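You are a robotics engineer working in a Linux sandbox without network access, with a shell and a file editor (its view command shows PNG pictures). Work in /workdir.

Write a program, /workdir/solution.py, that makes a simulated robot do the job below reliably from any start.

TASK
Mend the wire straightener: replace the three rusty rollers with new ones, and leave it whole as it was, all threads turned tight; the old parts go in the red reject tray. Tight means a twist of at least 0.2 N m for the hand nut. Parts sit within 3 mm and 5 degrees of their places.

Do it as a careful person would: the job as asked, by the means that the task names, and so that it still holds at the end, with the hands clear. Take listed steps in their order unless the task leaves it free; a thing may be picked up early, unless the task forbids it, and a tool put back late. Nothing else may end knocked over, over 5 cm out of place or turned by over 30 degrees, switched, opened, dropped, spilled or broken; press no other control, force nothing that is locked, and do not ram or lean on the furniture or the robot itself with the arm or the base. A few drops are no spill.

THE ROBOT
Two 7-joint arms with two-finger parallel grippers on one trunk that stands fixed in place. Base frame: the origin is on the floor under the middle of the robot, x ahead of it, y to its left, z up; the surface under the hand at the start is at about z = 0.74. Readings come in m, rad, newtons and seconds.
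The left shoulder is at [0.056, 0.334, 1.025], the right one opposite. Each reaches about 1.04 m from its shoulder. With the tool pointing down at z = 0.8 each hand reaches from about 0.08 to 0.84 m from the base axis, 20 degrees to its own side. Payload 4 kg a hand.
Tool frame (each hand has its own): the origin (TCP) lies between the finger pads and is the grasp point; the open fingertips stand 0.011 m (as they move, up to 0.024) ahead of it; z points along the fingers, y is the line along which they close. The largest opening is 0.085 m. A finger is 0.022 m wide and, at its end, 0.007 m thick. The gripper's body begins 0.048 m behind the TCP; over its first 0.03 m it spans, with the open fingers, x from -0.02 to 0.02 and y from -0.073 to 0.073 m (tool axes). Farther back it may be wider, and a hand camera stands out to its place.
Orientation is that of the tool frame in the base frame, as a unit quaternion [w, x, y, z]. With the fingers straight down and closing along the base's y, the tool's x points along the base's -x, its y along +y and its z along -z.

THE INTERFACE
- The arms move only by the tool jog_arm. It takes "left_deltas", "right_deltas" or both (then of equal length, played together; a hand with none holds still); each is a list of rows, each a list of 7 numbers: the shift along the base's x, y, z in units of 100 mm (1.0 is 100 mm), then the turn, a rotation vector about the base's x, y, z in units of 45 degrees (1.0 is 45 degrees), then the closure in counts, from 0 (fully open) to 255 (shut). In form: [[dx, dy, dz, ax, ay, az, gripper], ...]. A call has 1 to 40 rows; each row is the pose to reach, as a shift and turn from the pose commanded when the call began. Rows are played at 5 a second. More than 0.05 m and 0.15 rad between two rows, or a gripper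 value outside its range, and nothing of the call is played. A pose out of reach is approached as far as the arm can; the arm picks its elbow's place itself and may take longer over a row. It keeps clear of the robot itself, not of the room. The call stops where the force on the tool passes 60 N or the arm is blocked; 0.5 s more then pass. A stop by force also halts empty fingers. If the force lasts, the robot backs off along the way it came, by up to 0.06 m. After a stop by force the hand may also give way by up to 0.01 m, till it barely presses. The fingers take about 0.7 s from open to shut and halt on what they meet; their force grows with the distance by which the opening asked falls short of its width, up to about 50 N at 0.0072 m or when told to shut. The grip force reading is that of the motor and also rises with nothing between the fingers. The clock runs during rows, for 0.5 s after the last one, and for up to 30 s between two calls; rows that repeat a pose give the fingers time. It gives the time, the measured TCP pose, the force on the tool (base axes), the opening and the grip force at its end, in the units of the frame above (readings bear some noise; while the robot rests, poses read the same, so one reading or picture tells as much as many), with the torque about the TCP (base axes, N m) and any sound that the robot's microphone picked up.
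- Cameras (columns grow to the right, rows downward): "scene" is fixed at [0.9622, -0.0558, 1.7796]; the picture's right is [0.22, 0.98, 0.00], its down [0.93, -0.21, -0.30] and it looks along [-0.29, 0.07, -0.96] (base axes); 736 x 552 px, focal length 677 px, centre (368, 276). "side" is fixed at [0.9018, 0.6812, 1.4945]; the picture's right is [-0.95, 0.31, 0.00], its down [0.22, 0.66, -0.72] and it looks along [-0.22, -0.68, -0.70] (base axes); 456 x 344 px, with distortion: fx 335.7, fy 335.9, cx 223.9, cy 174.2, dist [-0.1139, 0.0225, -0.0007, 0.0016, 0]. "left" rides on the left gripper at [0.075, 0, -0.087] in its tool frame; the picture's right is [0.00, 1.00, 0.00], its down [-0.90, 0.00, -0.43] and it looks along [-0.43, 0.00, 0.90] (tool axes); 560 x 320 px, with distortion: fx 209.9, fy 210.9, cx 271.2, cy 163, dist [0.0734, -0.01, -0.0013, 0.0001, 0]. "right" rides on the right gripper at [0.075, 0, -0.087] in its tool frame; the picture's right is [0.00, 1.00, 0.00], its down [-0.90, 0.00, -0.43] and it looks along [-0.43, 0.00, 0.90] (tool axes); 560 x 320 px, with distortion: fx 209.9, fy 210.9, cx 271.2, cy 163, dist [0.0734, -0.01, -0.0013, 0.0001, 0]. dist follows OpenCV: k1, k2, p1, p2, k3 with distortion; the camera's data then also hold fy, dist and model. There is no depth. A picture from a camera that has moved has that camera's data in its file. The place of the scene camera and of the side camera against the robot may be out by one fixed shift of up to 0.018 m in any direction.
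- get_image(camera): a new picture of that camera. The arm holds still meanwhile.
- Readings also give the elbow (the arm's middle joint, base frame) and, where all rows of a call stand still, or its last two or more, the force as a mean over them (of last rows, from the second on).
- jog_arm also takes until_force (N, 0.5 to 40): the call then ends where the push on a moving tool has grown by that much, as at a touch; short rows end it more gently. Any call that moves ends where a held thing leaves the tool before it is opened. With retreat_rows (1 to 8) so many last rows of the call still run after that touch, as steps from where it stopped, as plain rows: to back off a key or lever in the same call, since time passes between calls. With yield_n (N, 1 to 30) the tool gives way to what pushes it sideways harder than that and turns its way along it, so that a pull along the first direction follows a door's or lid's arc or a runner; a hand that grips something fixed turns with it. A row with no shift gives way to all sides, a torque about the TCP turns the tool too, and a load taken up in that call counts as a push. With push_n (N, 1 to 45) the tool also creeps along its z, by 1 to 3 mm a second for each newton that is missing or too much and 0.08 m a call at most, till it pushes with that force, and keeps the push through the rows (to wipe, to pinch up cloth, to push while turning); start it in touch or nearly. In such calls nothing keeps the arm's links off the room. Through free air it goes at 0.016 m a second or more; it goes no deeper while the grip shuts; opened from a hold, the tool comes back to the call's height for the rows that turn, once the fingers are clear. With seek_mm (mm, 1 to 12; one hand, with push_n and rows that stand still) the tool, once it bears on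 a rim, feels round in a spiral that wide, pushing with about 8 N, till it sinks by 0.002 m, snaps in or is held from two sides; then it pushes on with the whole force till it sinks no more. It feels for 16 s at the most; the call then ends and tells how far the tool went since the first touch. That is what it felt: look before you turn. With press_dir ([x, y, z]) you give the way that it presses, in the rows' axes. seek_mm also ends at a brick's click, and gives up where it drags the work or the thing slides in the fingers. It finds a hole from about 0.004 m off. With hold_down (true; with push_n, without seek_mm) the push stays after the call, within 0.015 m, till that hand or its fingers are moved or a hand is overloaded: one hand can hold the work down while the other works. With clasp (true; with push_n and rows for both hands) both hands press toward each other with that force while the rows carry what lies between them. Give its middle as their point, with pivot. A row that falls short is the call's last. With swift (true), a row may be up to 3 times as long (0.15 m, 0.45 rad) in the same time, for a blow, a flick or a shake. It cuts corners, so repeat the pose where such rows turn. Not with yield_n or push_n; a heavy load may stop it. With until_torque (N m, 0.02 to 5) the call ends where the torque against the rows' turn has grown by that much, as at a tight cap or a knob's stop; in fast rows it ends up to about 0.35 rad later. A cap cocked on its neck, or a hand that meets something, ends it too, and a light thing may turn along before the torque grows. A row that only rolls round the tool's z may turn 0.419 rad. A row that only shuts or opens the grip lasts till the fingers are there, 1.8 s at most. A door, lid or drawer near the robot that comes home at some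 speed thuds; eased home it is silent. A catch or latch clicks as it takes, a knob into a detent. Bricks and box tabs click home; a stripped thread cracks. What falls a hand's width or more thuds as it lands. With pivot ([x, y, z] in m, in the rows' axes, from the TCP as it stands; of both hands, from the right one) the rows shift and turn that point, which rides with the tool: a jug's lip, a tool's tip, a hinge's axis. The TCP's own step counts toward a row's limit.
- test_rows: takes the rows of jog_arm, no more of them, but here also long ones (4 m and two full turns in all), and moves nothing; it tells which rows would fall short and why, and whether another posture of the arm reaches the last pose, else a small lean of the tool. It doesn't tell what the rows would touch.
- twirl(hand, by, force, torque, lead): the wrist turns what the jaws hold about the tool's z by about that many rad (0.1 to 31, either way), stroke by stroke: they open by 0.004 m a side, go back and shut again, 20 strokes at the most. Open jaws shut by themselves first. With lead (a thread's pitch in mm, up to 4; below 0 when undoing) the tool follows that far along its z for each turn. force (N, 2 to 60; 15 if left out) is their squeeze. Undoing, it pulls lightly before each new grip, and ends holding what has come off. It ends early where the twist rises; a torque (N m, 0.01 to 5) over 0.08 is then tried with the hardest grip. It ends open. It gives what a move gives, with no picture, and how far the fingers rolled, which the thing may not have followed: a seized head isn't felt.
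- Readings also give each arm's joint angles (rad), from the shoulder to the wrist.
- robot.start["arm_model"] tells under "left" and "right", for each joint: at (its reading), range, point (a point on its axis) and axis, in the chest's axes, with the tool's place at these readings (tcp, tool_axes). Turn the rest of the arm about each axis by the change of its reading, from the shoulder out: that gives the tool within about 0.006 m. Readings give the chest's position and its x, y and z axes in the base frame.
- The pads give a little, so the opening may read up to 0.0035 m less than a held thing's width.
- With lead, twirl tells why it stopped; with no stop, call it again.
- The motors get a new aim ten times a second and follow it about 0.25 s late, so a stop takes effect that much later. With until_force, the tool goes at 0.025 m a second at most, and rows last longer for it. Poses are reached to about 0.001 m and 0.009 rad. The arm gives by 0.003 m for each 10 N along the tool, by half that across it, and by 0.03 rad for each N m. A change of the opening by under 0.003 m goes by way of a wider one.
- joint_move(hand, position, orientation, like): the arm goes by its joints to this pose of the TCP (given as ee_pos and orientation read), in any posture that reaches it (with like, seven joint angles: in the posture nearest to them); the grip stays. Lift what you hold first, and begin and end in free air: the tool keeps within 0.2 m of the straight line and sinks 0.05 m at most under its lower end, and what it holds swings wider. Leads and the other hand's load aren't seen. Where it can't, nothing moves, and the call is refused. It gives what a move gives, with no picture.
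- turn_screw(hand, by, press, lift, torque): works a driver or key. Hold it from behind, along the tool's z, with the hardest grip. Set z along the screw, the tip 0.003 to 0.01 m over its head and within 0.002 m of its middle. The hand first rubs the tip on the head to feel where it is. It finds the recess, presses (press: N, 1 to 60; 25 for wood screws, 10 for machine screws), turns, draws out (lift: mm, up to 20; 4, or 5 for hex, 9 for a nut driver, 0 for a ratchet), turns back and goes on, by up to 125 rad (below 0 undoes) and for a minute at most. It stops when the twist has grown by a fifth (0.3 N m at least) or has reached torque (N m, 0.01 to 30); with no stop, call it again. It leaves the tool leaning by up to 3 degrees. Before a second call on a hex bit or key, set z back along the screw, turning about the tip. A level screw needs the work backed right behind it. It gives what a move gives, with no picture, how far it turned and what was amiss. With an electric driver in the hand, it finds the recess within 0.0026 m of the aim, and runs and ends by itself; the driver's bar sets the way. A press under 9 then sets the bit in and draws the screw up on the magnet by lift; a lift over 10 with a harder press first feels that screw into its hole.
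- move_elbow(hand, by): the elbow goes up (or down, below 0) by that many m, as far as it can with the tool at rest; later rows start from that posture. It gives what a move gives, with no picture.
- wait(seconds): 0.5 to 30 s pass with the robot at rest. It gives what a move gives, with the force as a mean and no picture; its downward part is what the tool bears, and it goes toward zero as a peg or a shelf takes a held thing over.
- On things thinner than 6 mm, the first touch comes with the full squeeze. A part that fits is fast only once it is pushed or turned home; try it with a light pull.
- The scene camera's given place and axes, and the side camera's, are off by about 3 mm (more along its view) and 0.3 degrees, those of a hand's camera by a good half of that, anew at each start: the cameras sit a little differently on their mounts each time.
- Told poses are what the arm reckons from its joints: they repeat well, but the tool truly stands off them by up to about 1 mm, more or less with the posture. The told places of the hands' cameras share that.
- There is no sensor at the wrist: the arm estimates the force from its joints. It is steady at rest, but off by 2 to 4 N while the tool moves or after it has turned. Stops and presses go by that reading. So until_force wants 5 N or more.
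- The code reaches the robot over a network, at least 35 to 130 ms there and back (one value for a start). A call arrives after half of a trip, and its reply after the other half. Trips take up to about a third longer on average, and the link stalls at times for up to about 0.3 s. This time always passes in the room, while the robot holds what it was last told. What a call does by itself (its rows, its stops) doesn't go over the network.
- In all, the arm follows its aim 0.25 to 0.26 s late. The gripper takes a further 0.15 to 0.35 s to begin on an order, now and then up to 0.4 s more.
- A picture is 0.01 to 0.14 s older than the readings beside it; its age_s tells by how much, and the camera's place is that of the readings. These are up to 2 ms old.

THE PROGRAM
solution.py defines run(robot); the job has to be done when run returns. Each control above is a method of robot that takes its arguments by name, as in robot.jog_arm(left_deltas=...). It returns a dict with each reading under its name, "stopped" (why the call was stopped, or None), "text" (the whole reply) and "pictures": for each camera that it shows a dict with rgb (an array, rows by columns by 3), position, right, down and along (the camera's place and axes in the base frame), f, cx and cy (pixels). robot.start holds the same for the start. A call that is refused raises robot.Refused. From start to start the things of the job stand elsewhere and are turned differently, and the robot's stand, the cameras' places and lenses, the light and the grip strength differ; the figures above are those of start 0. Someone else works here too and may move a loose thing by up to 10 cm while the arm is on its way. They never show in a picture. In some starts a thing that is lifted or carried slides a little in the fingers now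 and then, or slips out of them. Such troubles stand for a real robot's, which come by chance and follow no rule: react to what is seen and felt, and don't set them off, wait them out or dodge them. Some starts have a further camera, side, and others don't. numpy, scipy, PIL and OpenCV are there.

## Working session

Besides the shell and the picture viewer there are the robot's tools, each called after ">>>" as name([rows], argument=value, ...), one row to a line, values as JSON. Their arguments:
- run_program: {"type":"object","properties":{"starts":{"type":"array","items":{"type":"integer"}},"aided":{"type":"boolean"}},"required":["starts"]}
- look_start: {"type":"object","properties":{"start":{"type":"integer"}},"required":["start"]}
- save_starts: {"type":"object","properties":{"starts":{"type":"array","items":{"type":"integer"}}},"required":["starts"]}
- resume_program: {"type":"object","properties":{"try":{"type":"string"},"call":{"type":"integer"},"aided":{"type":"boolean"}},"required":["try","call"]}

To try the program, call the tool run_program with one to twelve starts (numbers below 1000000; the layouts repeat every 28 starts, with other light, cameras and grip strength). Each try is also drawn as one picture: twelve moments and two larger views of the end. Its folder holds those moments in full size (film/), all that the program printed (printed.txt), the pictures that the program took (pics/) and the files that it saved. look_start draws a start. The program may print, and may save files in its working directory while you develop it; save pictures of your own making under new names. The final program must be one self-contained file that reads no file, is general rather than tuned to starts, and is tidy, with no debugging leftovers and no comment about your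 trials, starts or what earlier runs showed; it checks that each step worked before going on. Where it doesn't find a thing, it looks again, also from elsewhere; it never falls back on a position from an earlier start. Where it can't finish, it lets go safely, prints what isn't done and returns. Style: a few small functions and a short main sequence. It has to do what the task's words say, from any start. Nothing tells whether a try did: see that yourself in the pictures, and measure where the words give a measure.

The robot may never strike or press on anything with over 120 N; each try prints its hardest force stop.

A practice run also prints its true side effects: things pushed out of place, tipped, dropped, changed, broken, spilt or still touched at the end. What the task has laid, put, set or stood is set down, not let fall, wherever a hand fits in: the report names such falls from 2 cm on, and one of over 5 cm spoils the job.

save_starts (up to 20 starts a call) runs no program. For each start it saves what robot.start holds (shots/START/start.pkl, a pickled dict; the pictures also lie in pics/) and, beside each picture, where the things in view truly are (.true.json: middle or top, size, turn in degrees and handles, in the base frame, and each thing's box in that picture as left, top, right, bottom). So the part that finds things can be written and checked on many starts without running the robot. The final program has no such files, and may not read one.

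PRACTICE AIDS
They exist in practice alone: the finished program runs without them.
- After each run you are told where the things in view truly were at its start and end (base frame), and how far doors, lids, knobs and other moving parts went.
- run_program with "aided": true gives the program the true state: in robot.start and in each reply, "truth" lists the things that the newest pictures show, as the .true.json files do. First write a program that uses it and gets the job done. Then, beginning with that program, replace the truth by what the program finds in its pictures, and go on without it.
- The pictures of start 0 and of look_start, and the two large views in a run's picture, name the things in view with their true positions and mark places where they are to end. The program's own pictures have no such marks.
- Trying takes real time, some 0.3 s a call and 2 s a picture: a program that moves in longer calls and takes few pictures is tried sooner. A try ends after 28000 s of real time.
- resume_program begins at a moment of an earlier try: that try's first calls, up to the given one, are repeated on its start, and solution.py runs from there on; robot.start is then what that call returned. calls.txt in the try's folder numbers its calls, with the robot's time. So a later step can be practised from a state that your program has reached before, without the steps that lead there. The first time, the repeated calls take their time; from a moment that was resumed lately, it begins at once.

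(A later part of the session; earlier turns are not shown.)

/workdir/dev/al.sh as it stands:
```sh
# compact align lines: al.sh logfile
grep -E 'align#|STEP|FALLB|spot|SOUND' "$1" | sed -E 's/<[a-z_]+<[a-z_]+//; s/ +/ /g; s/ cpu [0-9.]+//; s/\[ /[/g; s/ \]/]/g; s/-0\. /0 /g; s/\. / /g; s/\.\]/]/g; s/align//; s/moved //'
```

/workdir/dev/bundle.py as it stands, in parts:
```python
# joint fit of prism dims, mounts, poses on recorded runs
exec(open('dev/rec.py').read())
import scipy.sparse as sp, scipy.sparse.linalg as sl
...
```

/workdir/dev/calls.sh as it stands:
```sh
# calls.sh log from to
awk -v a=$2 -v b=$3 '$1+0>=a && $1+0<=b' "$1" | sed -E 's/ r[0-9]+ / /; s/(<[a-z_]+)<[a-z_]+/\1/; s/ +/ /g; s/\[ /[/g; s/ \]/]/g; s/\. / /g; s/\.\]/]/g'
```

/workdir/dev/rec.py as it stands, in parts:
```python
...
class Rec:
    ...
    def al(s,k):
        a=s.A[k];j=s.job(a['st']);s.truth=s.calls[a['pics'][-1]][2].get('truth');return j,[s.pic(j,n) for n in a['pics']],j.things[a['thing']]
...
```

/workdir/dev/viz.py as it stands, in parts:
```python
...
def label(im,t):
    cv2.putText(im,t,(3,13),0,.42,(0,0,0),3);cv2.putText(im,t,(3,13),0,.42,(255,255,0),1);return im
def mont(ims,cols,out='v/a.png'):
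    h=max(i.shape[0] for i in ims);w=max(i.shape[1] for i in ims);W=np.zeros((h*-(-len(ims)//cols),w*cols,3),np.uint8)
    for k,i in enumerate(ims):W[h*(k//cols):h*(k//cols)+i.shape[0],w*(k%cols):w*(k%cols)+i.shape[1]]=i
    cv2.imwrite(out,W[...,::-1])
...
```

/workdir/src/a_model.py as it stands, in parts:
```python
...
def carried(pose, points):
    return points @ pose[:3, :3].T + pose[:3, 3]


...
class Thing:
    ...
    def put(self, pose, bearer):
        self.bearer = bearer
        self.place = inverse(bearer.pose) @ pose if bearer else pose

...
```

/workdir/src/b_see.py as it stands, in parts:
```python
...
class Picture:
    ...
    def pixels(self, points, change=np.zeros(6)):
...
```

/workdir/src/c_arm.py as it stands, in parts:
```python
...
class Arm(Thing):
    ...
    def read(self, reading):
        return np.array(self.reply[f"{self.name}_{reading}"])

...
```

```bash
cd /workdir; cat /tmp/mockall.txt; tail -32 runs/009_start1/log.txt | cut -c1-200; echo ------; bash dev/al.sh runs/009_start14/log.txt | tail -50
```

```text
0 Stopped: no room to put the roller. Not done: swap_rollers, put_together, go_home
   sim 781 grip 260 calls 320 pics 103 cpu 158 Nr0.7/2.0 Nl0.0/5.6 gu lo sh:l0.2 ru ru ru:l0.4 ro:l0.4 <<no hand can take the roller>> <<no hand can take the roller>> <<no room to put the roller>> <<no room to put the roller>> <<no room to put the roller>>
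2 Stopped: no hand can take the nut. Not done: put_together, go_home
   sim 647 grip 232 calls 277 pics 81 cpu 88 Nr0.3/2.6 Nl0.0/5.6 gu lo sh:l0.2 ru ru ru:l0.2 ro:r0.2 ro ro:l0.5 lo sh gu Nr0.3/2.6 <<no hand can take the nut>> Nr0.3/2.6 <<no hand can take the nut>> Nr0.3/2.6 <<no hand can take the nut>> Nr0.3/2.6 <<no hand can take the nut>> Nr0.3/2.6 <<no hand can take the nut>> Nr0.3/2.6
4 Stopped: no hand can take the roller. Not done: swap_rollers, put_together, go_home
   sim 1070 grip 242 calls 435 pics 203 cpu 187 Nl0.0/5.6 Nr0.0/5.6 gu lo sh ru ru ru:r0.2 ro <<no hand can take the roller>> <<no hand can take the roller>> <<no hand can take the roller>> <<no hand can take the roller>> <<no hand can take the roller>>
6 Stopped: no hand can take the short bar. Not done: put_together, go_home
   sim 1445 grip 361 calls 635 pics 284 cpu 143 Nr0.0/5.6 Nl0.0/5.6 gu lo sh ru ru ru ro ro ro:r0.4 <<no hand can take the long bar>> <<no hand can take the long bar>> lo:l0.5 <<no hand can take the short bar>> <<no hand can take the short bar>> <<no hand can take the short bar>> <<no hand can take the short bar>> <<no hand can take the short bar>>
8 Stopped: no hand can take the long bar. Not done: put_together, go_home
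   sim 432 grip 168 calls 187 pics 51 cpu 88 Nr0.0/5.6 Nl0.0/5.6 gu lo sh ru ru ru:l0.4 ro ro:r0.4 ro:r0.4 <<no hand can take the long bar>> <<no hand can take the long bar>> <<no hand can take the long bar>> <<no hand can take the long bar>> <<no hand can take the long bar>>
10 Stopped: no hand can take the long bar. Not done: put_together, go_home
   sim 438 grip 170 calls 187 pics 51 cpu 74 Nr0.0/5.6 Nl0.0/5.6 gu lo sh ru ru:l0.2 ru:r0.3 ro ro ro:r0.3 <<no hand can take the long bar>> <<no hand can take the long bar>> <<no hand can take the long bar>> <<no hand can take the long bar>> <<no hand can take the long bar>>
12 Stopped: no hand can take the roller. Not done: swap_rollers, put_together, go_home
   sim 1089 grip 280 calls 463 pics 199 cpu 242 Nr0.0/5.6 Nl0.0/5.6 gu lo sh ru ru ru:l0.2 ro <<no hand can take the roller>> <<no hand can take the roller>> <<no hand can take the roller>> <<no hand can take the roller>> <<no hand can take the roller>>
14 Stopped: no hand can take the roller. Not done: swap_rollers, put_together, go_home
   sim 441 grip 167 calls 189 pics 53 cpu 82 Nr0.0/5.6 Nl0.0/5.6 gu lo sh ru ru ru ro ro <<no hand can take the roller>> <<no hand can take the roller>> <<no hand can take the roller>> <<no hand can take the roller>> <<no hand can take the roller>>
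16 Stopped: no hand can take the long bar. Not done: put_together, go_home
   sim 1358 grip 266 calls 499 pics 267 cpu 196 Nr0.0/5.6 Nl0.0/5.6 gu lo sh ru ru ru:r0.2 ro <<no hand can take the roller>> <<no hand can take the roller>> ro ro:r0.5 <<cannot get a clear view of the long bar>> <<cannot get a clear view of the long bar>> <<cannot get a clear view of the long bar>> <<cannot get a clear view of the long bar>> <<cannot get a clear view of the long bar>>
18 Stopped: no hand can take the short bar. Not done: put_together, go_home
   sim 755 grip 225 calls 325 pics 125 cpu 96 Nr0.0/5.6 Nl0.0/5.6 gu:r0.2 lo sh:r0.2 ru ru:l0.2 ru:r0.4 ro ro ro:r0.3 <<no hand can take the long bar>> <<no hand can take the long bar>> lo:r0.2 <<no hand can take the short bar>> <<no hand can take the short bar>> <<no hand can take the short bar>> <<no hand can take the short bar>> <<no hand can take the short bar>>
20 Stopped: no hand can take the nut. Not done: put_together, go_home
   sim 1095 grip 270 calls 436 pics 192 cpu 124 Nl0.0/5.6 Nr0.0/5.6 gu lo:l0.2 sh ru:r0.2 ru:r0.4 ru:r0.5 ro ro:l0.2 ro:l0.9 lo sh <<no hand can take the guard>> <<no hand can take the guard>> <<no hand can take the guard>> gu:l0.2 Nl0.0/5.6 <<cannot get a clear view of the nut>> Nl0.0/5.6 <<no hand can take the nut>> Nl0.0/5.6 <<no hand can take the nut>> Nl0.0/5.6 <<no hand can take the nut>> Nl0.0/5.6 <<no hand can take the nut>> Nl0.0/5.6
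22 tas": rows.tolist()}, **options))
              ~~~~~~~~~~~~~~~~~~~~~~^^^^^^^^^^^^^^^^^^^^^^^^^^^^^^^^^^^^^^^^^^^^^^^^^^^^^
  File "/workdir/dev/mock.py", line 29, in jog_arm
    assert norm(d[:3,3])<=.05 and (norm(a)<=.15 or (norm(a)<=.419 and norm(a[:2])<1e-3 and norm(d[:3,3])<.0005)),('row',d[:3,3],a)
           ^^^^^^^^^^^^^^^^^^^^^^^^^^^^^^^^^^^^^^^^^^^^^^^^^^^^^^^^^^^^^^^^^^^^^^^^^^^^^^^^^^^^^^^^^^^^^^^^^^^^^
AssertionError: ('row', array([ 0.,  0., -0.]), array([-0.162,  0.003,  0.   ]))

   sim 881 grip 240 calls 367 pics 152 cpu 116 Nr0.0/5.6 Nl0.0/5.6 gu lo sh ru ru ru:l0.2 ro ro ro:r0.2 <<no hand can take the long bar>> <<no hand can take the long bar>> <<no hand can take the long bar>>
24 Stopped: no hand can take the long bar. Not done: put_together, go_home
   sim 769 grip 232 calls 324 pics 125 cpu 126 Nr0.0/5.6 Nl0.0/5.6 gu lo sh ru ru ru ro ro ro:r0.3 <<no hand can take the long bar>> <<no hand can take the long bar>> <<no hand can take the long bar>> <<no hand can take the long bar>> <<no hand can take the long bar>>
26 Stopped: no hand can take the long bar. Not done: put_together, go_home
   sim 575 grip 182 calls 235 pics 83 cpu 91 Nr0.0/5.6 Nl0.0/5.6 gu:r0.2 lo sh:r0.3 ru ru:l0.3 ru:r0.7 ro ro ro:r0.5 <<no hand can take the long bar>> <<no hand can take the long bar>> <<no hand can take the long bar>> <<no hand can take the long bar>> <<no hand can take the long bar>>
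1 Stopped: no hand can take the roller. Not done: swap_rollers, put_together, go_home
   sim 710 grip 205 calls 290 pics 114 cpu 128 Nr0.0/5.6 Nl0.0/5.6 gu lo sh ru ru ru:l0.2 ro ro <<no hand can take the roller>> <<no hand can take the roller>> <<no hand can take the roller>> <<no hand can take the roller>> <<no hand can take the roller>>
3 Stopped: no hand can take the long bar. Not done: put_together, go_home
   sim 1277 grip 277 calls 507 pics 250 cpu 137 Nr0.0/5.6 Nl0.0/5.6 gu lo sh ru ru:l0.2 ru ro ro ro:r0.2 <<no hand can take the long bar>> <<no hand can take the long bar>> <<no hand can take the long bar>> <<no hand can take the long bar>> <<no hand can take the long bar>>
5 Stopped: no hand can take the nut. Not done: put_together, go_home
   sim 1979 grip 383 calls 721 pics 389 cpu 195 Nr0.0/5.6 Nl0.2/3.0 gu lo sh ru ru ru ro ro ro:r0.5 <<no hand can take the long bar>> lo sh gu Nr0.0/5.6 <<cannot get a clear view of the nut>> Nr0.0/5.6 <<no hand can take the nut>> Nr0.0/5.6 <<no hand can take the nut>> Nr0.0/5.6 <<cannot get a clear view of the nut>> Nr0.0/5.6 <<no hand can take the nut>> Nr0.0/5.6
7 Stopped: no hand can take the long bar. Not done: put_together, go_home
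   sim 454 grip 167 calls 193 pics 55 cpu 77 Nr0.0/5.6 Nl0.0/5.6 gu lo sh ru ru ru ro ro ro <<no hand can take the long bar>> <<no hand can take the long bar>> <<no hand can take the long bar>> <<no hand can take the long bar>> <<no hand can take the long bar>>
9 Stopped: no hand can take the long bar. Not done: put_together, go_home
   sim 522 grip 200 calls 227 pics 55 cpu 78 Nr0.5/2.2 Nr0.0/5.6 gu lo sh ru ru:r0.2 ru:l0.3 ro ro ro <<no hand can take the long bar>> <<no hand can take the long bar>> <<no hand can take the long bar>> <<no hand can take the long bar>> <<no hand can take the long bar>>
11 tas": rows.tolist()}, **options))
              ~~~~~~~~~~~~~~~~~~~~~~^^^^^^^^^^^^^^^^^^^^^^^^^^^^^^^^^^^^^^^^^^^^^^^^^^^^^
  File "/workdir/dev/mock.py", line 29, in jog_arm
    assert norm(d[:3,3])<=.05 and (norm(a)<=.15 or (norm(a)<=.419 and norm(a[:2])<1e-3 and norm(d[:3,3])<.0005)),('row',d[:3,3],a)
           ^^^^^^^^^^^^^^^^^^^^^^^^^^^^^^^^^^^^^^^^^^^^^^^^^^^^^^^^^^^^^^^^^^^^^^^^^^^^^^^^^^^^^^^^^^^^^^^^^^^^^
AssertionError: ('row', array([ 0., -0., -0.]), array([ 0.135,  0.092, -0.006]))

   sim 404 grip 154 calls 166 pics 48 cpu 82 Nr0.0/5.6 Nl0.0/5.6 gu lo sh ru ru ru:l0.2 ro
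13 Stopped: no hand can take the roller. Not done: swap_rollers, put_together, go_home
   sim 1147 grip 309 calls 456 pics 198 cpu 226 Nr0.0/5.6 Nl0.0/5.6 gu lo sh ru ru ru ro <<no hand can take the roller>> <<no hand can take the roller>> <<no hand can take the roller>> <<no hand can take the roller>> <<no hand can take the roller>>
15 Stopped: no hand can take the long bar. Not done: put_together, go_home
   sim 419 grip 164 calls 186 pics 51 cpu 71 Nl0.0/5.6 Nr0.0/5.6 gu:r0.2 lo:r0.4 sh ru ru:r0.2 ru:r0.2 ro:l0.3 ro:l0.3 ro:l0.5 <<no hand can take the long bar>> <<no hand can take the long bar>> <<no hand can take the long bar>> <<no hand can take the long bar>> <<no hand can take the long bar>>
17 Stopped: cannot get a clear view of the nut. Not done: put_together, go_home
   sim 1680 grip 276 calls 591 pics 343 cpu 196 Nr0.0/5.6 Nl0.0/5.6 gu lo sh ru ru ru ro ro ro lo <<no hand can take the short bar>> sh <<no hand can take the guard>> gu Nr0.0/5.6 <<cannot get a clear view of the nut>> Nr0.0/5.6 <<cannot get a clear view of the nut>> Nr0.0/5.6 <<cannot get a clear view of the nut>> Nr0.0/5.6 <<cannot get a clear view of the nut>> Nr0.0/5.6 <<cannot get a clear view of the nut>> Nr0.0/5.6
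19 Stopped: no hand can take the long bar. Not done: put_together, go_home
   sim 649 grip 223 calls 276 pics 82 cpu 87 Nr0.7/2.4 Nl0.0/5.6 gu lo sh:l0.2 ru ru:r0.2 ru:l0.3 ro:r0.2 ro ro:r0.3 <<no hand can take the long bar>> <<no hand can take the long bar>> <<no hand can take the long bar>> <<no hand can take the long bar>> <<no hand can take the long bar>>
21 Stopped: no hand can take the long bar. Not done: put_together, go_home
   sim 894 grip 224 calls 360 pics 160 cpu 120 Nr0.0/5.6 Nl0.0/5.6 gu lo sh ru ru:l0.2 ru:r0.2 ro ro ro:r0.5 <<no hand can take the long bar>> <<no hand can take the long bar>> <<no hand can take the long bar>> <<no hand can take the long bar>> <<no hand can take the long bar>>
23 Stopped: no hand can take the long bar. Not done: put_together, go_home
   sim 1247 grip 328 calls 504 pics 223 cpu 133 Nr0.0/5.6 Nl0.0/5.6 gu lo sh ru ru ru ro:r0.2 ro ro:r0.5 <<no hand can take the long bar>> <<no hand can take the long bar>> <<no hand can take the long bar>> <<no hand can take the long bar>> <<no hand can take the long bar>>
25 Stopped: no hand can take the roller. Not done: swap_rollers, put_together, go_home
   sim 415 grip 160 calls 175 pics 48 cpu 96 Nr0.0/5.6 Nl0.0/5.6 gu lo sh ru ru ru ro ro <<no hand can take the roller>> <<no hand can take the roller>> <<no hand can take the roller>> <<no hand can take the roller>> <<no hand can take the roller>>
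27 Stopped: no hand can take the long bar. Not done: put_together, go_home
   sim 524 grip 181 calls 224 pics 71 cpu 96 Nl0.0/5.6 Nr0.0/5.6 gu lo sh ru ru:r0.2 ru:r0.2 ro ro ro:l0.2 <<no hand can take the long bar>> <<no hand can take the long bar>> <<no hand can take the long bar>> <<no hand can take the long bar>> <<no hand can take the long bar>>
78 t204 r433 L grip<turn<unscrew n1  [559.5  82.6 828.5] w26.9 F [-0.2 -0.2 -0.2] Tz -0.35 
79 t209 r452 L turn<unscrew<take_apart n14  [559.1  82.3 829.5] w26.9 F [-1.4 -0.1 -2.6] Tz -0.19 
80 t210 r455 L grip<turn<unscrew n1  [559.4  83.4 829.7] w36.4 F [ 1.4  0.1 -0.8] Tz -0.20 
81 t215 r458 L turn<unscrew<take_apart n14  [559.6  83.7 829.6] w36.4 F [ 1.3  1.8 -2.8] Tz -0.25 
82 t216 r460 L grip<turn<unscrew n1  [559.4  82.8 829.7] w26.9 F [ 2.1  0.1 -1.2] Tz -0.48 
83 t222 r478 L turn<unscrew<take_apart n14  [559.1  82.2 830.9] w26.9 F [-1.7 -0.4 -0.6] Tz -0.23 
84 t223 r481 L grip<turn<unscrew n1  [559.5  83.1 831.1] w36.7 F [-0.5  1.7 -1.5] Tz -0.25 
85 t228 r484 L turn<unscrew<take_apart n14  [560.1  83.3 831.5] w36.7 F [ 1.9  2.5 -0.8] Tz -0.30 
86 t229 r487 L grip<turn<unscrew n1  [558.9  82.8 830.2] w26.9 F [ 0.2 -0.3 -0.4] Tz -0.31 
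87 t234 r512 L turn<unscrew<take_apart n14  [558.5  82.8 831.2] w26.9 F [-2.6  1.2 -4. ] Tz -0.26 
88 t236 r517 L grip<turn<unscrew n1  [558.6  82.8 831.4] w36.7 F [ 0.5  2.6 -1.5] Tz -0.26 
89 t241 r521 L turn<unscrew<take_apart n14  [559.6  83.7 831.4] w36.7 F [ 1.1  3.2 -1.3] Tz -0.29 
90 t242 r524 L grip<turn<unscrew n1  [559.7  82.6 832.3] w26.2 F [ 2.9  1.7 -0.9] Tz -0.37 
91 t247 r547 L turn<unscrew<take_apart n14  [559.2  82.3 833.3] w26.2 F [-2.1 -0.9 -2. ] Tz -0.34 
92 t248 r550 L grip<turn<unscrew n1  [559.5  83.4 833.4] w37.1 F [-0.1  2.8 -1.1] Tz -0.25 
93 t253 r554 L turn<unscrew<take_apart n14  [559.6  83.3 832.7] w37.1 F [-1.3  1.1 -2.6] Tz -0.43 
94 t255 r557 L grip<turn<unscrew n1  [559.6  82.6 833.1] w25.5 F [-0.6 -0.5 -1.6] Tz -0.49 
95 t260 r579 L turn<unscrew<take_apart n14  [559.5  82.  834.2] w25.2 F [-1.8  0.2 -0.9] Tz -0.02 
96 t260 r583 L rise<comes_off<unscrew n1  [559.5  82.  834.3] w25.2 F [ 0.1 -0.4 -6.2] Tz -0.14 
97 t261 r586 L rise<comes_off<unscrew n1  [559.5  82.  834.3] w25.2 F [-1.8 -0.4 -1.2] Tz -0.17 
98 t263 r590 L grip<turn<unscrew n1  [559.6  83.3 834.1] w37.1 F [ 0.4  1.4 -0.4] Tz -0.21 
99 t268 r595 L turn<unscrew<take_apart n14  [559.4  83.2 834.3] w37.1 F [ 0.   1.7 -0.9] Tz -0.36 
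100 t269 r598 L grip<turn<unscrew n1  [559.3  82.7 834. ] w25.5 F [ 1.2 -0.3 -0.4] Tz -0.30 
101 t274 r625 L turn<unscrew<take_apart n14  [559.3  82.8 836.3] w25.2 F [-2.6 -2.8  0. ] Tz -0.29 
102 t275 r628 L rise<comes_off<unscrew n1  [559.6  83.8 839. ] w25.2 F [-0.3  0.8 -0.8] Tz -0.13 
103 t276 r631 L rise<comes_off<unscrew n1  [560.1  83.7 838.1] w25.2 F [-1.2  0.8  4.4] Tz -0.24 
104 t277 r636 L grip<turn<unscrew n1  [560.1  83.9 838.1] w37.1 F [-0.4  0.3 -0.6] Tz -0.17 
105 jog_arm REFUSED row 1 steps farther than a row can; nothing moved
106 t279 r641 L grip<empty_hands<empty_hands n1  [560.1  83.8 838.1] w45.1 F [-0.2  0.7 -0.6] Tz -0.13 
107 t280 r642 L rise<empty_hands<empty_hands n3  [559.9  83.2 865.7] w45.1 F [ 0.4 -1.3 -2. ] Tz -0.34 
108 t286 r647 L travel<go_home<give_up n26  [ 549.3  499.9 1096.7] w45.1 F [ 2.4 -0.3 -3.3] Tz -0.22 
END real 647
------
 #7 calibrate<survey<<module> body q0.79 [-0.6 0 0.1] [0.1 -0.1 0.1] err [0.3 0.7 0.6 0.3 0 0] [0.5 0 2.3 0 -1.7 -1.1]
 #8 calibrate<survey<<module> body q0.76 [-0.4 1.3 -0] [0 0 0.3] err [-0.9 0.1 0.6 0.7 0 0]
 #9 calibrate<survey<<module> body q0.80 [0 -0.2 -0] [-0.1 0.1 -0] err [-0.8 0.2 0.6 0.6 0.1 0] [-0.6 -0.1 -0.1 1.4 2.6 1.6]
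 #10 survey<<module> body q0.78 [0 0 0] [0 0 -0] err [-0.8 0.2 0.6 0.6 0.1 0] [-9.7 5.7 -3.4 -0.2 -0.3 -0.8]
 spot sheet True [425.9 -41.3 740] err None
 #11 spot tray q0.72 [-3.8 6.5 -0.1] [0.2 -0.2 0.3] err None
 spot tray True [626 250.7 739.9] err None
 #12 spot board q0.80 [-0.2 0.1 -0] [0 0 -0.3] err None
 spot board True [771.3 -207 740] err None
 #13 spot roller q0.88 [-0.8 -1 -0] [0 0 0] err [0.3 1.2 0 0 0 0]
 spot roller True [573.3 -406.8 740] err [0.3 1.2 0 0 0 0]
 #14 spot roller q0.91 [-0.3 -0.2 -0] [0 0 0] err [-0.9 0.7 0 0 0 0]
 spot roller True [707.1 -90.3 740] err [-0.9 0.7 0 0 0 0]
 #15 spot roller q0.66 [1 1.4 -0] [0 0 0] err [1.8 3.6 -9 0 0 26]
 spot roller True [886.8 -161.4 740] err [1.8 3.6 -9 0 0 26]
== STEP unscrew nut 16 call 23
 #16 look body q0.76 [-0.1 0.4 0.5] [0 0 0] err [-1.2 0 1 0.6 0 0]
 #17 set_down nut q0.89 [0.4 0.1 0.3] [0 0 -0] err [-0.2 0 0.4 0 0.2 0]
 #18 let_go nut q0.86 [-0.5 0.5 0.1] [0 0 -0] err [-0.6 0.5 0.1 0 0 0]
== STEP unscrew nut 17 call 67
 spot nut False [559.4 -269.5 740.1] err [-0.6 0.5 0.1 0 0 0]
 #19 look body q0.78 [0.6 -1.9 0.1] [-0.2 0 -0.4] err [0.5 0.9 0.6 0.2 0.2 0]
 #20 set_down nut q0.92 [1.6 0.6 -0.9] [0 0.5 0] err [-0.2 0.2 0 0 0.3 0]
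 #21 let_go nut q0.84 [0.2 0.1 0] [0 0 -0] err [0.2 0.1 0 0 0 0]
== STEP lay_aside guard 15 call 112
 #22 look body q0.77 [0.1 0.1 0] [0.1 -0.2 0.1] err [0.6 0.9 0.5 0.3 0.2 0]
 #23 set_down guard q0.64 [0.9 -0.5 0] [0.1 -0.4 0.3] err [1.2 0.9 0.1 0.1 0.5 0]
 #24 let_go guard q0.73 [0.5 0 -0.6] [0 0 -0.1] err [1.3 0.4 -0.1 -0.5 0 0]
== STEP lay_aside long bar 13 call 128
 #25 look body q0.88 [-0.6 1.6 0.2] [0 0 0.3] err [-1 0.2 0.7 0.6 0 0]
 #26 set_down long bar q0.94 [-0.2 0.8 -0.5] [-0.1 0.4 0.1] err [-1 0.1 -0.2 0.3 0.6 0]
 #27 let_go long bar q0.96 [-0.7 -0.4 0.2] [0 0 -0.3] err [-0.6 0.4 0.2 0.3 0 0]
== STEP lay_aside short bar 14 call 145
 #28 look body q0.89 [0 -2 0.2] [-0.1 0 -0.2] err [0.9 0.4 0.7 0.4 0.1 0]
== RETRY STEP Slipped('a part slipped from the fingers')
 #29 find_fallen<take_apart<<module> short bar q0.53 [-0.1 2.3 -1.9] [8.1 0.2 0.1] err [1.6 13 3 -0.8 9.1 90]
 #30 find_fallen<take_apart<<module> short bar q0.50 [-0.1 0.2 0.1] [7.3 1.8 -0.3] err [-1.9 1.7 0.7 -0.1 39 90]
 #31 find_fallen<take_apart<<module> short bar q0.39 [-0.6 3.7 -3.3] [13.8 -1.6 -0.6] err [-2.1 0.1 3.3 -1.3 34.4 90]
 #32 spot short bar q0.37 [-0.8 -0.9 0] [0 0 -0.6] err [-3.2 2.8 -4 -1.7 0 90]
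 spot short bar True [607.8 116.8 740] err [-3.2 2.8 -4 -1.7 0 90]
 #33 look_round body q0.76 [0.2 0.9 -0.4] [0.2 0.1 -0.1] err [0 0.6 0.3 0.3 0.2 0]
 #34 look_round board q0.00 [0 0 0] [0 0 -0] err None
 #35 look_round short bar q0.48 [-2.7 -1.1 -2.7] [18.8 0.5 1.4] err [0 0.4 -7 -0.3 18.8 90]
 #36 find_fallen short bar q0.38 [-0.8 1.8 -2.6] [-1.2 -1.6 -0.7] err [3 6.8 0.9 -0.2 42.6 90]
 #37 find_fallen short bar q0.27 [0.7 0.3 -3.8] [-2.5 2.8 -0.3] err [1.2 -0.4 2.7 0 15.6 90]
 #38 find_fallen short bar q0.92 [-0.5 -0.3 -1.4] [7.9 0.5 1] err [1.5 0.8 0.5 0 80.9 90]
== RETRY STEP Trouble('no hand can take the short bar')
== RETRY STEP Trouble('no hand can lay the short bar aside')
== RETRY STEP Trouble('no hand can lay the short bar aside')
== RETRY STEP Trouble('no hand can lay the short bar aside')
```

```bash
cd /workdir && bash dev/calls.sh runs/009_start14/log.txt 145 162; grep -h comes_off runs/00[89]*/log.txt -B1 | grep -v '^--' | sed -E 's/ r[0-9]+ / /; s/<.*n[0-9]+ / /; s/ +/ /g' | awk '{print $1,$3,$4,$(NF-7),$(NF-6),$(NF-5),$(NF-4),$(NF-3),$(NF-2)}' | head -90; cat dev/mock.py; cat dev/viz.py
```

```text
145 t345 R let_go<set_down PIC
146 t345 S notice_changes<take_apart<<module> PIC
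147 t352 R travel<travel n13 [549.5 -500.5 1099.8] w85.2 F [-1.8 2.5 -1] Tz -0.33 
148 t356 L travel<reach_for n16 [554 -24.8 858.7] w84.8 F [-0.9 1.9 1.7] Tz -0.20 
149 t356 L reach_for<take PIC
150 t358 L travel<take n2 [556.1 -24.6 843.2] w30.8 F [0.2 2.1 2.8] Tz -0.21 
151 t360 L take<lay_aside n7 {'until_force': 15} [556 -24.3 808.3] w30.8 F [-0.5 -0.9 0.1] Tz 0.20 
152 t361 L grip<take n1 [555.2 -24.8 808.4] w20.1 F [-3 -1.6 0.6] Tz 0.17 
153 t362 L rise<take n3 [555.5 -24.5 835.3] w20.1 F [-1.7 -2 -5.1] Tz 0.03 
154 t362 S notice_changes<set_down PIC
155 t369 L travel<carry_over n16 [642 265.2 823.4] w0.0 F [0 2.2 -1.8] Tz 0.03 STOP stopped in row 10 (left hand): the held thing left the tool; the commanded pose is now the measured one
156 t371 L grip<empty_hands n1 [642.3 268.8 823.2] w8.0 F [-1.8 -1.2 -0.7] Tz -0.02 
157 t372 L rise<empty_hands n3 [641.1 261.8 853.4] w8.0 F [-1.6 -1.5 -1.9] Tz -0.01 
158 t374 L travel<photograph n5 [641.7 261.2 900.1] w85.2 F [0.2 -0.5 -1.1] Tz 0.11 
159 t374 L photograph<find_fallen PIC
160 t378 L travel<photograph n16 [641.9 264.9 899.8] w85.2 F [-0.9 -1.4 -0.1] Tz -0.11 
161 t378 L photograph<find_fallen PIC
162 t382 L travel<photograph n16 [642.1 264.8 899.6] w85.2 F [-0.4 -1.2 -0.6] Tz -0.01 
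48 R turn 833.9] w25.2 F [-1.9 0.8 -1.6]
49 R rise 833.9] w25.2 F [-1.5 1. -8.3]
50 R rise 833.9] w25.2 F [-3.2 0.8 -4.1]
54 R turn 835.6] w25.2 F [-0.4 -0.3 -1.3]
55 R rise w25.2 F [ 0. -1.7 -1.4]
56 R rise 835.4] w25.2 F [-0.6 -2.6 -0.8]
60 R turn 836.1] w25.9 F [-1.1 0.1 -1.3]
61 R rise 840.6] w25.9 F [-0.4 -1. -2.2]
95 L turn ] w25.2 F [-2.5 -3.3 -2.9]
96 L rise ] w25.2 F [-0.8 -4. -9.3]
97 L rise ] w25.2 F [-2.8 -3. -2.5]
101 L turn 835.3] w25.2 F [-2.3 -1.6 -0.6]
102 L rise 838.7] w25.2 F [-0.3 -1.9 0.2]
49 L turn w25.2 F [ 0.1 -1.3 0.6]
50 L rise w25.2 F [ 2.1 -1. -8.5]
51 L rise 833.5] w25.2 F [-0.3 -1.3 -1.1]
55 L turn w25.2 F [ 0.2 -0.2 0.9]
56 L rise 838.5] w25.2 F [0.8 0.3 0.4]
90 R turn 833.6] w25.2 F [-1.6 3.5 -2.4]
91 R rise w25.2 F [-0.5 3.6 -8. ]
92 R rise 833.6] w25.2 F [-2.4 2.8 -2.5]
96 R turn ] w25.2 F [-3.3 1.2 -1.7]
97 R rise 839.8] w25.2 F [-1.8 0.2 -1.4]
48 R turn w25.2 F [ 1.7 -1.1 -2.6]
49 R rise w25.2 F [ 4.1 -0.3 -8.9]
50 R rise w25.2 F [ 2. -1.1 -2.6]
54 R turn w25.2 F [-0.7 -2.7 -1. ]
55 R rise w25.2 F [-1.1 -0.1 -1. ]
89 L turn w25.2 F [ 0.5 3.7 -1.2]
90 L rise w25.2 F [ 2.9 2.8 -7.9]
91 L rise w25.2 F [ 1.1 3.6 -1.5]
95 L turn w25.2 F [-0.9 5.5 0. ]
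96 L rise 839.5] w25.2 F [0.2 0. 0.3]
80 R turn 835.1] w25.1 F [-4.5 -2. 2.3]
81 R rise 835.1] w25.1 F [-3.9 -1.7 -4.8]
82 R rise 835.1] w25.1 F [-5.7 -2.5 1.9]
86 R turn 835.5] w25.1 F [-5.6 -1.8 2.1]
87 R rise 835.5] w25.1 F [-4.3 -1. -4.6]
88 R rise 835.5] w25.1 F [-5.9 -2.2 1.9]
92 R turn 834.8] w25.1 F [-5. -1.7 1.9]
93 R rise 834.8] w25.1 F [-4.2 -1.7 -3.5]
94 R rise 834.8] w25.1 F [-6.5 -2.2 1.3]
98 R turn 836.5] w25.1 F [-4.5 -5.5 2.2]
99 R rise w25.1 F [-2. -2.5 3. ]
132 R turn w25.1 F [ 1.6 3.2 -5.8]
133 R rise w25.1 F [ 3.6 5. -14.4]
134 R rise w25.1 F [ 1.6 3.4 -7.5]
138 R turn w25.1 F [ 2.3 3.2 -1.2]
139 R rise w25.1 F [ 2.7 4.6 -5.5]
140 R rise w25.1 F [ 3.2 3.8 -7.4]
144 R turn F [ 3.1 3.3 -3. ]
145 R rise w24.7 F [ 3.6 3.7 -3.8]
50 R turn 833.4] w25.2 F [-0.3 1.3 -2.3]
51 R rise w25.2 F [ 2. 1.4 -9.7]
52 R rise 833.4] w25.2 F [-0.8 0.2 -2.6]
56 R turn 834.8] w25.2 F [-0.4 0.3 -2.7]
57 R rise ] w25.2 F [-1.4 -0.1 -2.3]
95 L turn 834.2] w25.2 F [-1.8 0.2 -0.9]
96 L rise w25.2 F [ 0.1 -0.4 -6.2]
97 L rise 834.3] w25.2 F [-1.8 -0.4 -1.2]
101 L turn w25.2 F [-2.6 -2.8 0. ]
102 L rise ] w25.2 F [-0.3 0.8 -0.8]
103 L rise 838.1] w25.2 F [-1.2 0.8 4.4]
50 R turn 833.6] w26.9 F [-0.2 -1.5 -0.4]
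51 R rise w26.9 F [ 1.1 -0.1 -8.7]
52 R rise 833.6] w26.9 F [-0.5 -1.6 0.2]
56 R turn w26.9 F [ 2.4 -0.3 -0.4]
57 R rise w26.9 F [ 0.7 -0.8 -0.3]
95 L turn 833.5] w26.4 F [-3.3 -2.1 -2.2]
96 L rise w26.4 F [ -0.8 -3.6 -10.4]
97 L rise 833.5] w26.4 F [-3.4 -2.6 -2.6]
101 L turn 835.4] w26.9 F [-1.5 -2.2 0.1]
102 L rise 838.4] w26.9 F [-0.1 -0.3 -1.5]
50 L turn 832.7] w25.2 F [-2.8 -0.3 0.3]
51 L rise 832.7] w25.2 F [-0.8 -0.8 -8.9]
52 L rise 832.7] w25.2 F [-3.9 -0.7 -0.6]
56 L turn 834.3] w25.2 F [-0.6 -1.4 0.6]
57 L rise 838.5] w25.2 F [-1.5 -1.9 -2.1]
95 R turn w25.2 F [ 0.2 3.1 -2.3]
96 R rise w25.2 F [ 1.4 4.1 -7.2]
97 R rise w25.2 F [ 0.4 5. -4.5]
101 R turn 834.7] w25.2 F [-4.5 1.8 -4.5]
102 R rise 837.2] w25.2 F [-2.9 1.3 -6.2]
103 R rise 834.3] w25.2 F [-3.9 0.6 -0.6]
107 R turn w25.2 F [ 0. 1.7 -4.2]
108 R rise F [ 0.9 1.4 -5. ]
86 R turn w25.8 F [ 0.2 -1.7 -1.3]
87 R rise w25.8 F [ 1.8 -1.5 -6.1]
88 R rise w25.8 F [ 0.2 -1.9 -1.4]
92 R turn w27.0 F [ 0.3 -0.5 -0.1]
import pickle,glob,time,sys,traceback
for f in sorted(glob.glob('src/*.py')):exec(compile(open(f).read(),f,'exec'))
np.set_printoptions(precision=3,suppress=True,linewidth=200)
LAY=pickle.load(open('dev/layouts.pkl','rb'))
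class Mock:
    class Refused(Exception):pass
    def __init__(s,i):
        st=pickle.load(open(f'shots/{i}/start.pkl','rb'));s.pics=st['pictures']
        for d in glob.glob(f'runs/004_start{i}'):s.pics=dict(s.pics,scene=pickle.load(open(d+'/pics.pkl','rb'))[0]['pictures']['scene'])
        s.pose={h:frame(st[h+'_ee_pos'],Rotation.from_quat(np.roll(st[h+'_orientation'],-1)).as_rotvec()) for h in('left','right')}
        s.w={'left':.0853,'right':.0853};s.t=0;s.tg=0;s.calls=0;s.npic=0;s.tw=0;s.start=s.reply();s.worst=(1,)
    def reply(s,**k):
        r={'stopped':None,'clock':s.t,'pictures':s.pics,'text':''}
        for h in s.pose:
            r[h+'_ee_pos']=s.pose[h][:3,3].copy();r[h+'_orientation']=np.roll(Rotation.from_matrix(s.pose[h][:3,:3]).as_quat(),1)
            r[h+'_gripper_width']=s.w[h];r[h+'_ft_torque']=[0,0,s.tw];r[h+'_force']=[0,0,0];r[h+'_mean force']=[0,0,0]
        r.update(k);return r
    def get_image(s,camera):s.npic+=1;s.t+=.3;return s.reply()
    def wait(s,seconds):s.t+=seconds;return s.reply()
    def joint_move(s,hand,position,orientation,like=None):
        s.pose[hand]=frame(position,Rotation.from_quat(np.roll(orientation,-1)).as_rotvec());s.t+=4;return s.reply()
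    def jog_arm(s,left_deltas=None,right_deltas=None,**o):
        h='left' if left_deltas else 'right';rows=np.array(left_deltas or right_deltas);P=s.pose[h];prev=P;s.calls+=1
        arm=JOB.arms[h=='right'];stop=None
        for r in rows:
            Q=frame(turn=r[3:6]*np.pi/4)@P;Q[:3,3]=P[:3,3]+r[:3]/10
            d=inverse(prev)@Q;a=turn_of(d)
            assert 0<=r[6]<=255
            assert norm(d[:3,3])<=.05 and (norm(a)<=.15 or (norm(a)<=.419 and norm(a[:2])<1e-3 and norm(d[:3,3])<.0005)),('row',d[:3,3],a)
            assert arm.stretch(Q)<.735 or s.calls<3,('reach',arm.stretch(Q))
            dt=max(.2,norm(a)/1.22,norm(d[:3,3])/.025 if 'until_force' in o else 0);s.t+=dt;s.tg+=dt*(r[6]>180);prev=Q
        s.t+=.6;s.tg+=.6*(r[6]>180);s.pose[h]=Q;w=.0853*(1-r[6]/255);s.tw=0
        tip=carried(Q,np.array([0,0,.014]))
        near=[t for t in JOB.things if t.kind in GRIPS and (t.bearer is arm or norm(carried(t.pose,UP*(GRIPS[t.kind][2]+.01))-tip)<.016)]
        if near:
            w=max(w,GRIPS[near[0].kind][0])
            if near[0].kind=='nut' and r[6]>250:s.tw=.6
        s.w[h]=w
        return s.reply(stopped=stop)
_Job=Job
class Job(_Job):
    def __init__(s,r):
        global JOB;JOB=s;_Job.__init__(s,r)
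def align(pictures,thing,things,*a,**k):return .9
def spot(job,picture,thing,around=None):
    if thing in job.spares:
        n=L['new'][job.spares.index(thing)];c=np.array(n['centre']);t=np.radians(n['tilt']);ax=np.zeros(3)
        if t>.1:
            l=carried(inverse(L['board']),c);out=np.array([0,np.sign(l[1]),0.]) if abs(l[1])-.035>abs(l[0])-.115 else np.array([np.sign(l[0]),0,0.])
            ax=np.cross(UP,L['board'][:3,:3]@out)*t
        thing.put(frame(c,ax)@frame(-UP*.009),None)
    else:thing.put(L[thing.kind]@frame(turn=UP*np.pi*(thing.kind=='body')*0),None)
    return True
def _rusty(job):
    photograph(job,job.body.pose[:3,3],.16)
    for k in (1,3,4):job.rollers[k].kind='rusty roller'
    return [job.rollers[k] for k in (1,3,4)]
rusty_rollers=_rusty;notice_changes=lambda j:0
_low=Arm.lower
def _lower(s,d):
    _low(s,d-(.012 if sys._getframe(1).f_code.co_name=='set_down' else .003));return 'touch'
Arm.lower=_lower
_take=take
def take(job,part,*a,**k):
    arm=_take(job,part,*a,**k);NOTE.append('%s:%s%.1f'%(part.kind[:2],arm.name[0],tilt_of(arm.pose)) if tilt_of(arm.pose)>.1 else part.kind[:2]);return arm
_T=Turner
class Turner(_T):
    def __init__(s,j,n):_T.__init__(s,j,n);NOTE.append('N%s%.1f/%.1f'%(s.arm.name[0],s.lean,s.high-s.low))
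_eh=empty_hands
def empty_hands(j):
    f=sys._getframe(1).f_locals.get('failure')
    if f:NOTE.append('<<%s>>'%f)
    _eh(j)
if __name__=='__main__':
  exec(open('dev/viz.py').read());IMS=[]
  for i in map(int,sys.argv[1:]) if sys.argv[1:] else range(28):
    L=LAY[i];r=Mock(i);t=time.process_time();NOTE=[];print(i,end=' ')
    try:run(r)
    except Exception:print(traceback.format_exc()[-500:])
    print('   sim %.0f grip %.0f calls %d pics %d cpu %.0f'%(r.t,r.tg,r.calls,r.npic,time.process_time()-t),*NOTE,flush=True)
    IMS.append(label(plan(JOB),str(i)))
  if len(IMS)<7:mont(IMS,2,'v/m.png')
def draw(pic,parts,things,sc=2,crop=None,col=(255,0,255)):
    im=cv2.resize(np.uint8(pic.data['rgb']),None,fx=sc,fy=sc,interpolation=cv2.INTER_CUBIC)
    im=np.uint8(255*(im/255.)**0.75)
    for t in parts:
        P,_=visible_edges(pic,[t],things)
        for u,v in (pic.pixels(P)+.5)*sc-.5:cv2.circle(im,(int(round(u*16)),int(round(v*16))),10 if sc>2 else 4,col,-1,cv2.LINE_AA,4)
    if crop is not None:
        u,v=(pic.pixels(parts[0].pose[:3,3]+UP*.01)*sc).astype(int);w,h=crop
        im=np.pad(im,((h,h),(w,w),(0,0)));u=int(np.clip(u,0,im.shape[1]-2*w));v=int(np.clip(v,0,im.shape[0]-2*h));im=im[v+h//2:v+h//2+h,u+w//2:u+w//2+w]
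    return np.ascontiguousarray(im)
def label(im,t):
    cv2.putText(im,t,(3,13),0,.42,(0,0,0),3);cv2.putText(im,t,(3,13),0,.42,(255,255,0),1);return im
def mont(ims,cols,out='v/a.png'):
    h=max(i.shape[0] for i in ims);w=max(i.shape[1] for i in ims);W=np.zeros((h*-(-len(ims)//cols),w*cols,3),np.uint8)
    for k,i in enumerate(ims):W[h*(k//cols):h*(k//cols)+i.shape[0],w*(k%cols):w*(k%cols)+i.shape[1]]=i
    cv2.imwrite(out,W[...,::-1])
def plan(job,sc=420):
    px=lambda P:np.int32(np.c_[(P[:,1]+.75)*sc,(P[:,0]-.2)*sc])
    im=np.full((int(.95*sc),int(1.5*sc),3),40,np.uint8)
    if job.bare is not None:
        for u,v in px(GRID[job.bare>0]):im[v-1:v+2,u-1:u+2]=(40,90,60)
    C={'body':(60,60,255),'tray':(255,0,0),'sheet':(255,255,255),'board':(200,140,60),'hand':(255,0,255),'guard':(0,255,255),'rusty roller':(255,120,0)}
    for t in job.things:
        for p in t.prisms:cv2.polylines(im,[cv2.convexHull(px(carried(t.pose,skin(p))))],True,C.get(t.kind,(220,220,120)),1)
    return im
```

```bash
cd /workdir && cat > /tmp/t.py <<'E'
exec(open('dev/rec.py').read())
R=Rec('009_start14');j,p,t=R.al(38);t.put(R.A[38]['pose'],None)
j2,p2,t2=R.al(35)
ims=[q.data['rgb'] for q in p+p2]
cv2.imwrite('v/a.png',np.vstack([np.hstack(ims[:3]),np.hstack(ims[3:])])[...,::-1])
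E
python3 /tmp/t.py
```

```text
(no output)
```

View /workdir/v/a.png

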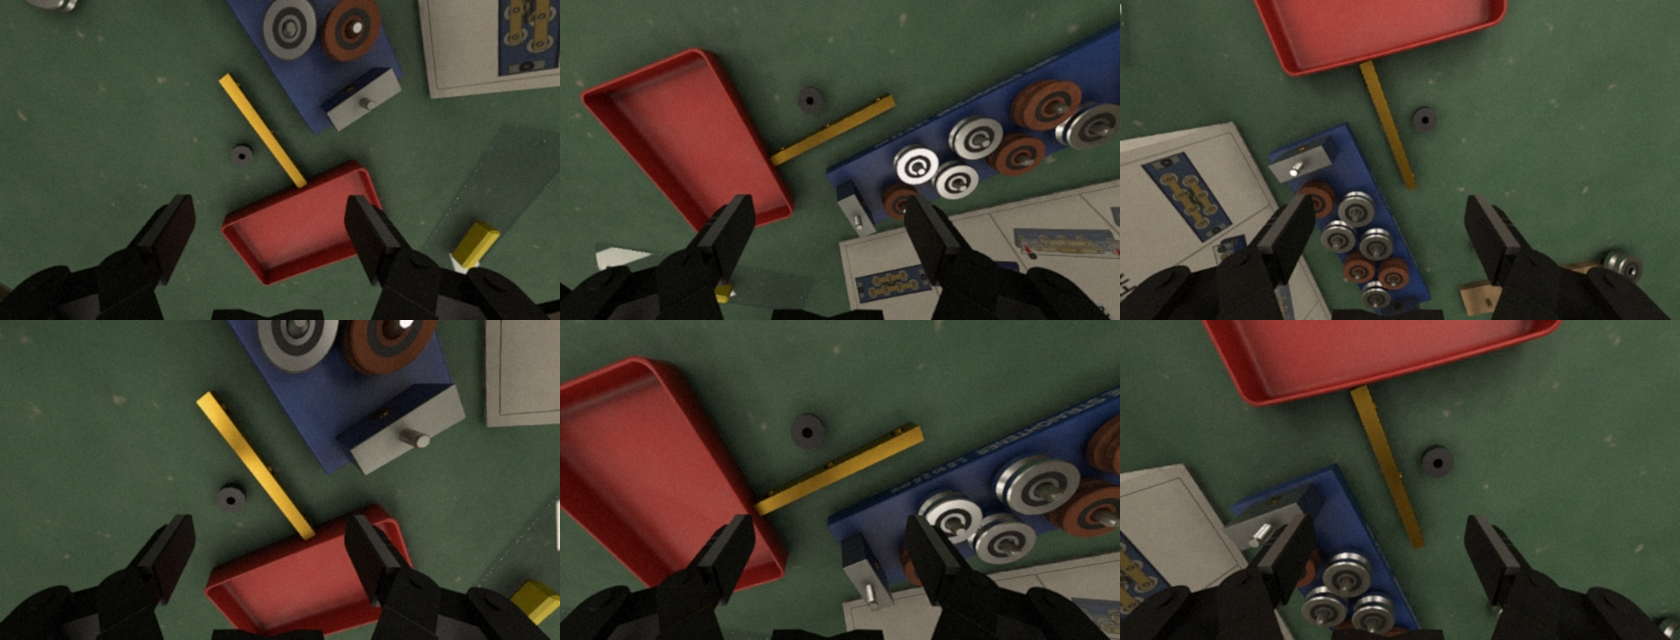

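```bash
cd /workdir && cat > /tmp/t.py <<'E'
exec(open('dev/rec.py').read())
R=Rec('009_start14');ims=[]
for k in (29,30,31,35,38,27,26):
    j,p,t=R.al(k);t.put(R.A[38 if k>28 else k]['pose'],None)
    for q in p:
        u,v=q.pixels(carried(t.pose,t.middle)).astype(int);im=np.pad(q.data['rgb'],((70,70),(70,70),(0,0)))[max(v,0)+20:max(v,0)+120,max(u,0)+15:max(u,0)+125]
        if im.size:ims.append(label(np.uint8(255*(cv2.resize(im,None,fx=3.2,fy=3.2,interpolation=cv2.INTER_CUBIC)/255.)**.7),str(k)))
mont(ims,5)
print([x for x in R.calls[-1][2]['truth'] if 'short' in x['name']] if R.calls[-1][2].get('truth') else None)
j,p,t=R.al(38);print([x for x in R.truth if 'short' in x['name']])
print(R.calls[154][2]['text'][:600]);print(np.array(R.calls[154][1]['left_deltas']))
E
python3 /tmp/t.py
```

```text
[{'name': 'short keeper bar', 'centre': [0.611, 0.114, 0.75], 'size': [0.152, 0.02, 0.012], 'yaw': 96.0, 'tilt': 90, 'foot_top_z': [0.74, 0.76]}]
[{'name': 'short keeper bar', 'centre': [0.611, 0.114, 0.75], 'size': [0.152, 0.02, 0.012], 'yaw': 96.0, 'tilt': 90, 'foot_top_z': [0.74, 0.76]}]
clock: 369.4
left_ee_pos: [0.642, 0.2652, 0.8234]
left_orientation: [-0.006, 0.754, -0.657, -0.001]
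left_force: [0.0, 2.2, -1.8]
left_ft_torque: [-0.2, -0.22, 0.03]
left_gripper_width: 0.0
left_gripper_force: 33.4
left_joint angles: [0.134, 0.857, 0.038, 1.274, -0.023, 1.007, 1.337]
left_elbow: [0.376, 0.2929, 1.2999]
right_ee_pos: [0.5497, -0.5005, 1.0995]
right_orientation: [-0.072, 0.926, 0.236, 0.286]
right_force: [-2.0, 2.7, -0.8]
right_ft_torque: [-0.25, -0.34, -0.24]
right_gripper_width: 0.0852
right_gripper_force: 0.0
right_joint angles: [-1.419, 0.579, -1.299, 1.504, 0.166, 1.005, 0.7
[[  0.11   0.36  -0.01   0.     0.     0.   255.  ]
 [  0.21   0.71  -0.03   0.     0.     0.   255.  ]
 [  0.32   1.07  -0.04   0.     0.     0.   255.  ]
 [  0.43   1.42  -0.06   0.     0.     0.   255.  ]
 [  0.54   1.78  -0.07   0.     0.     0.   255.  ]
 [  0.64   2.13  -0.09   0.     0.     0.   255.  ]
 [  0.75   2.49  -0.1    0.     0.     0.   255.  ]
 [  0.86   2.84  -0.12   0.     0.     0.   255.  ]
 [  0.96   3.2   -0.13   0.     0.     0.   255.  ]
 [  1.07   3.56  -0.15   0.     0.     0.   255.  ]
 [  1.18   3.91  -0.16   0.     0.     0.   255.  ]
 [  1.18   3.91  -0.16   0.     0.     0.   255.  ]
 [  1.1    4.19  -0.27   0.     0.     0.01 255.  ]
 [  1.02   4.47  -0.39   0.     0.     0.01 255.  ]
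 [  0.94   4.75  -0.5    0.     0.     0.01 255.  ]
 [  0.94   4.75  -0.5    0.     0.     0.01 255.  ]]
```

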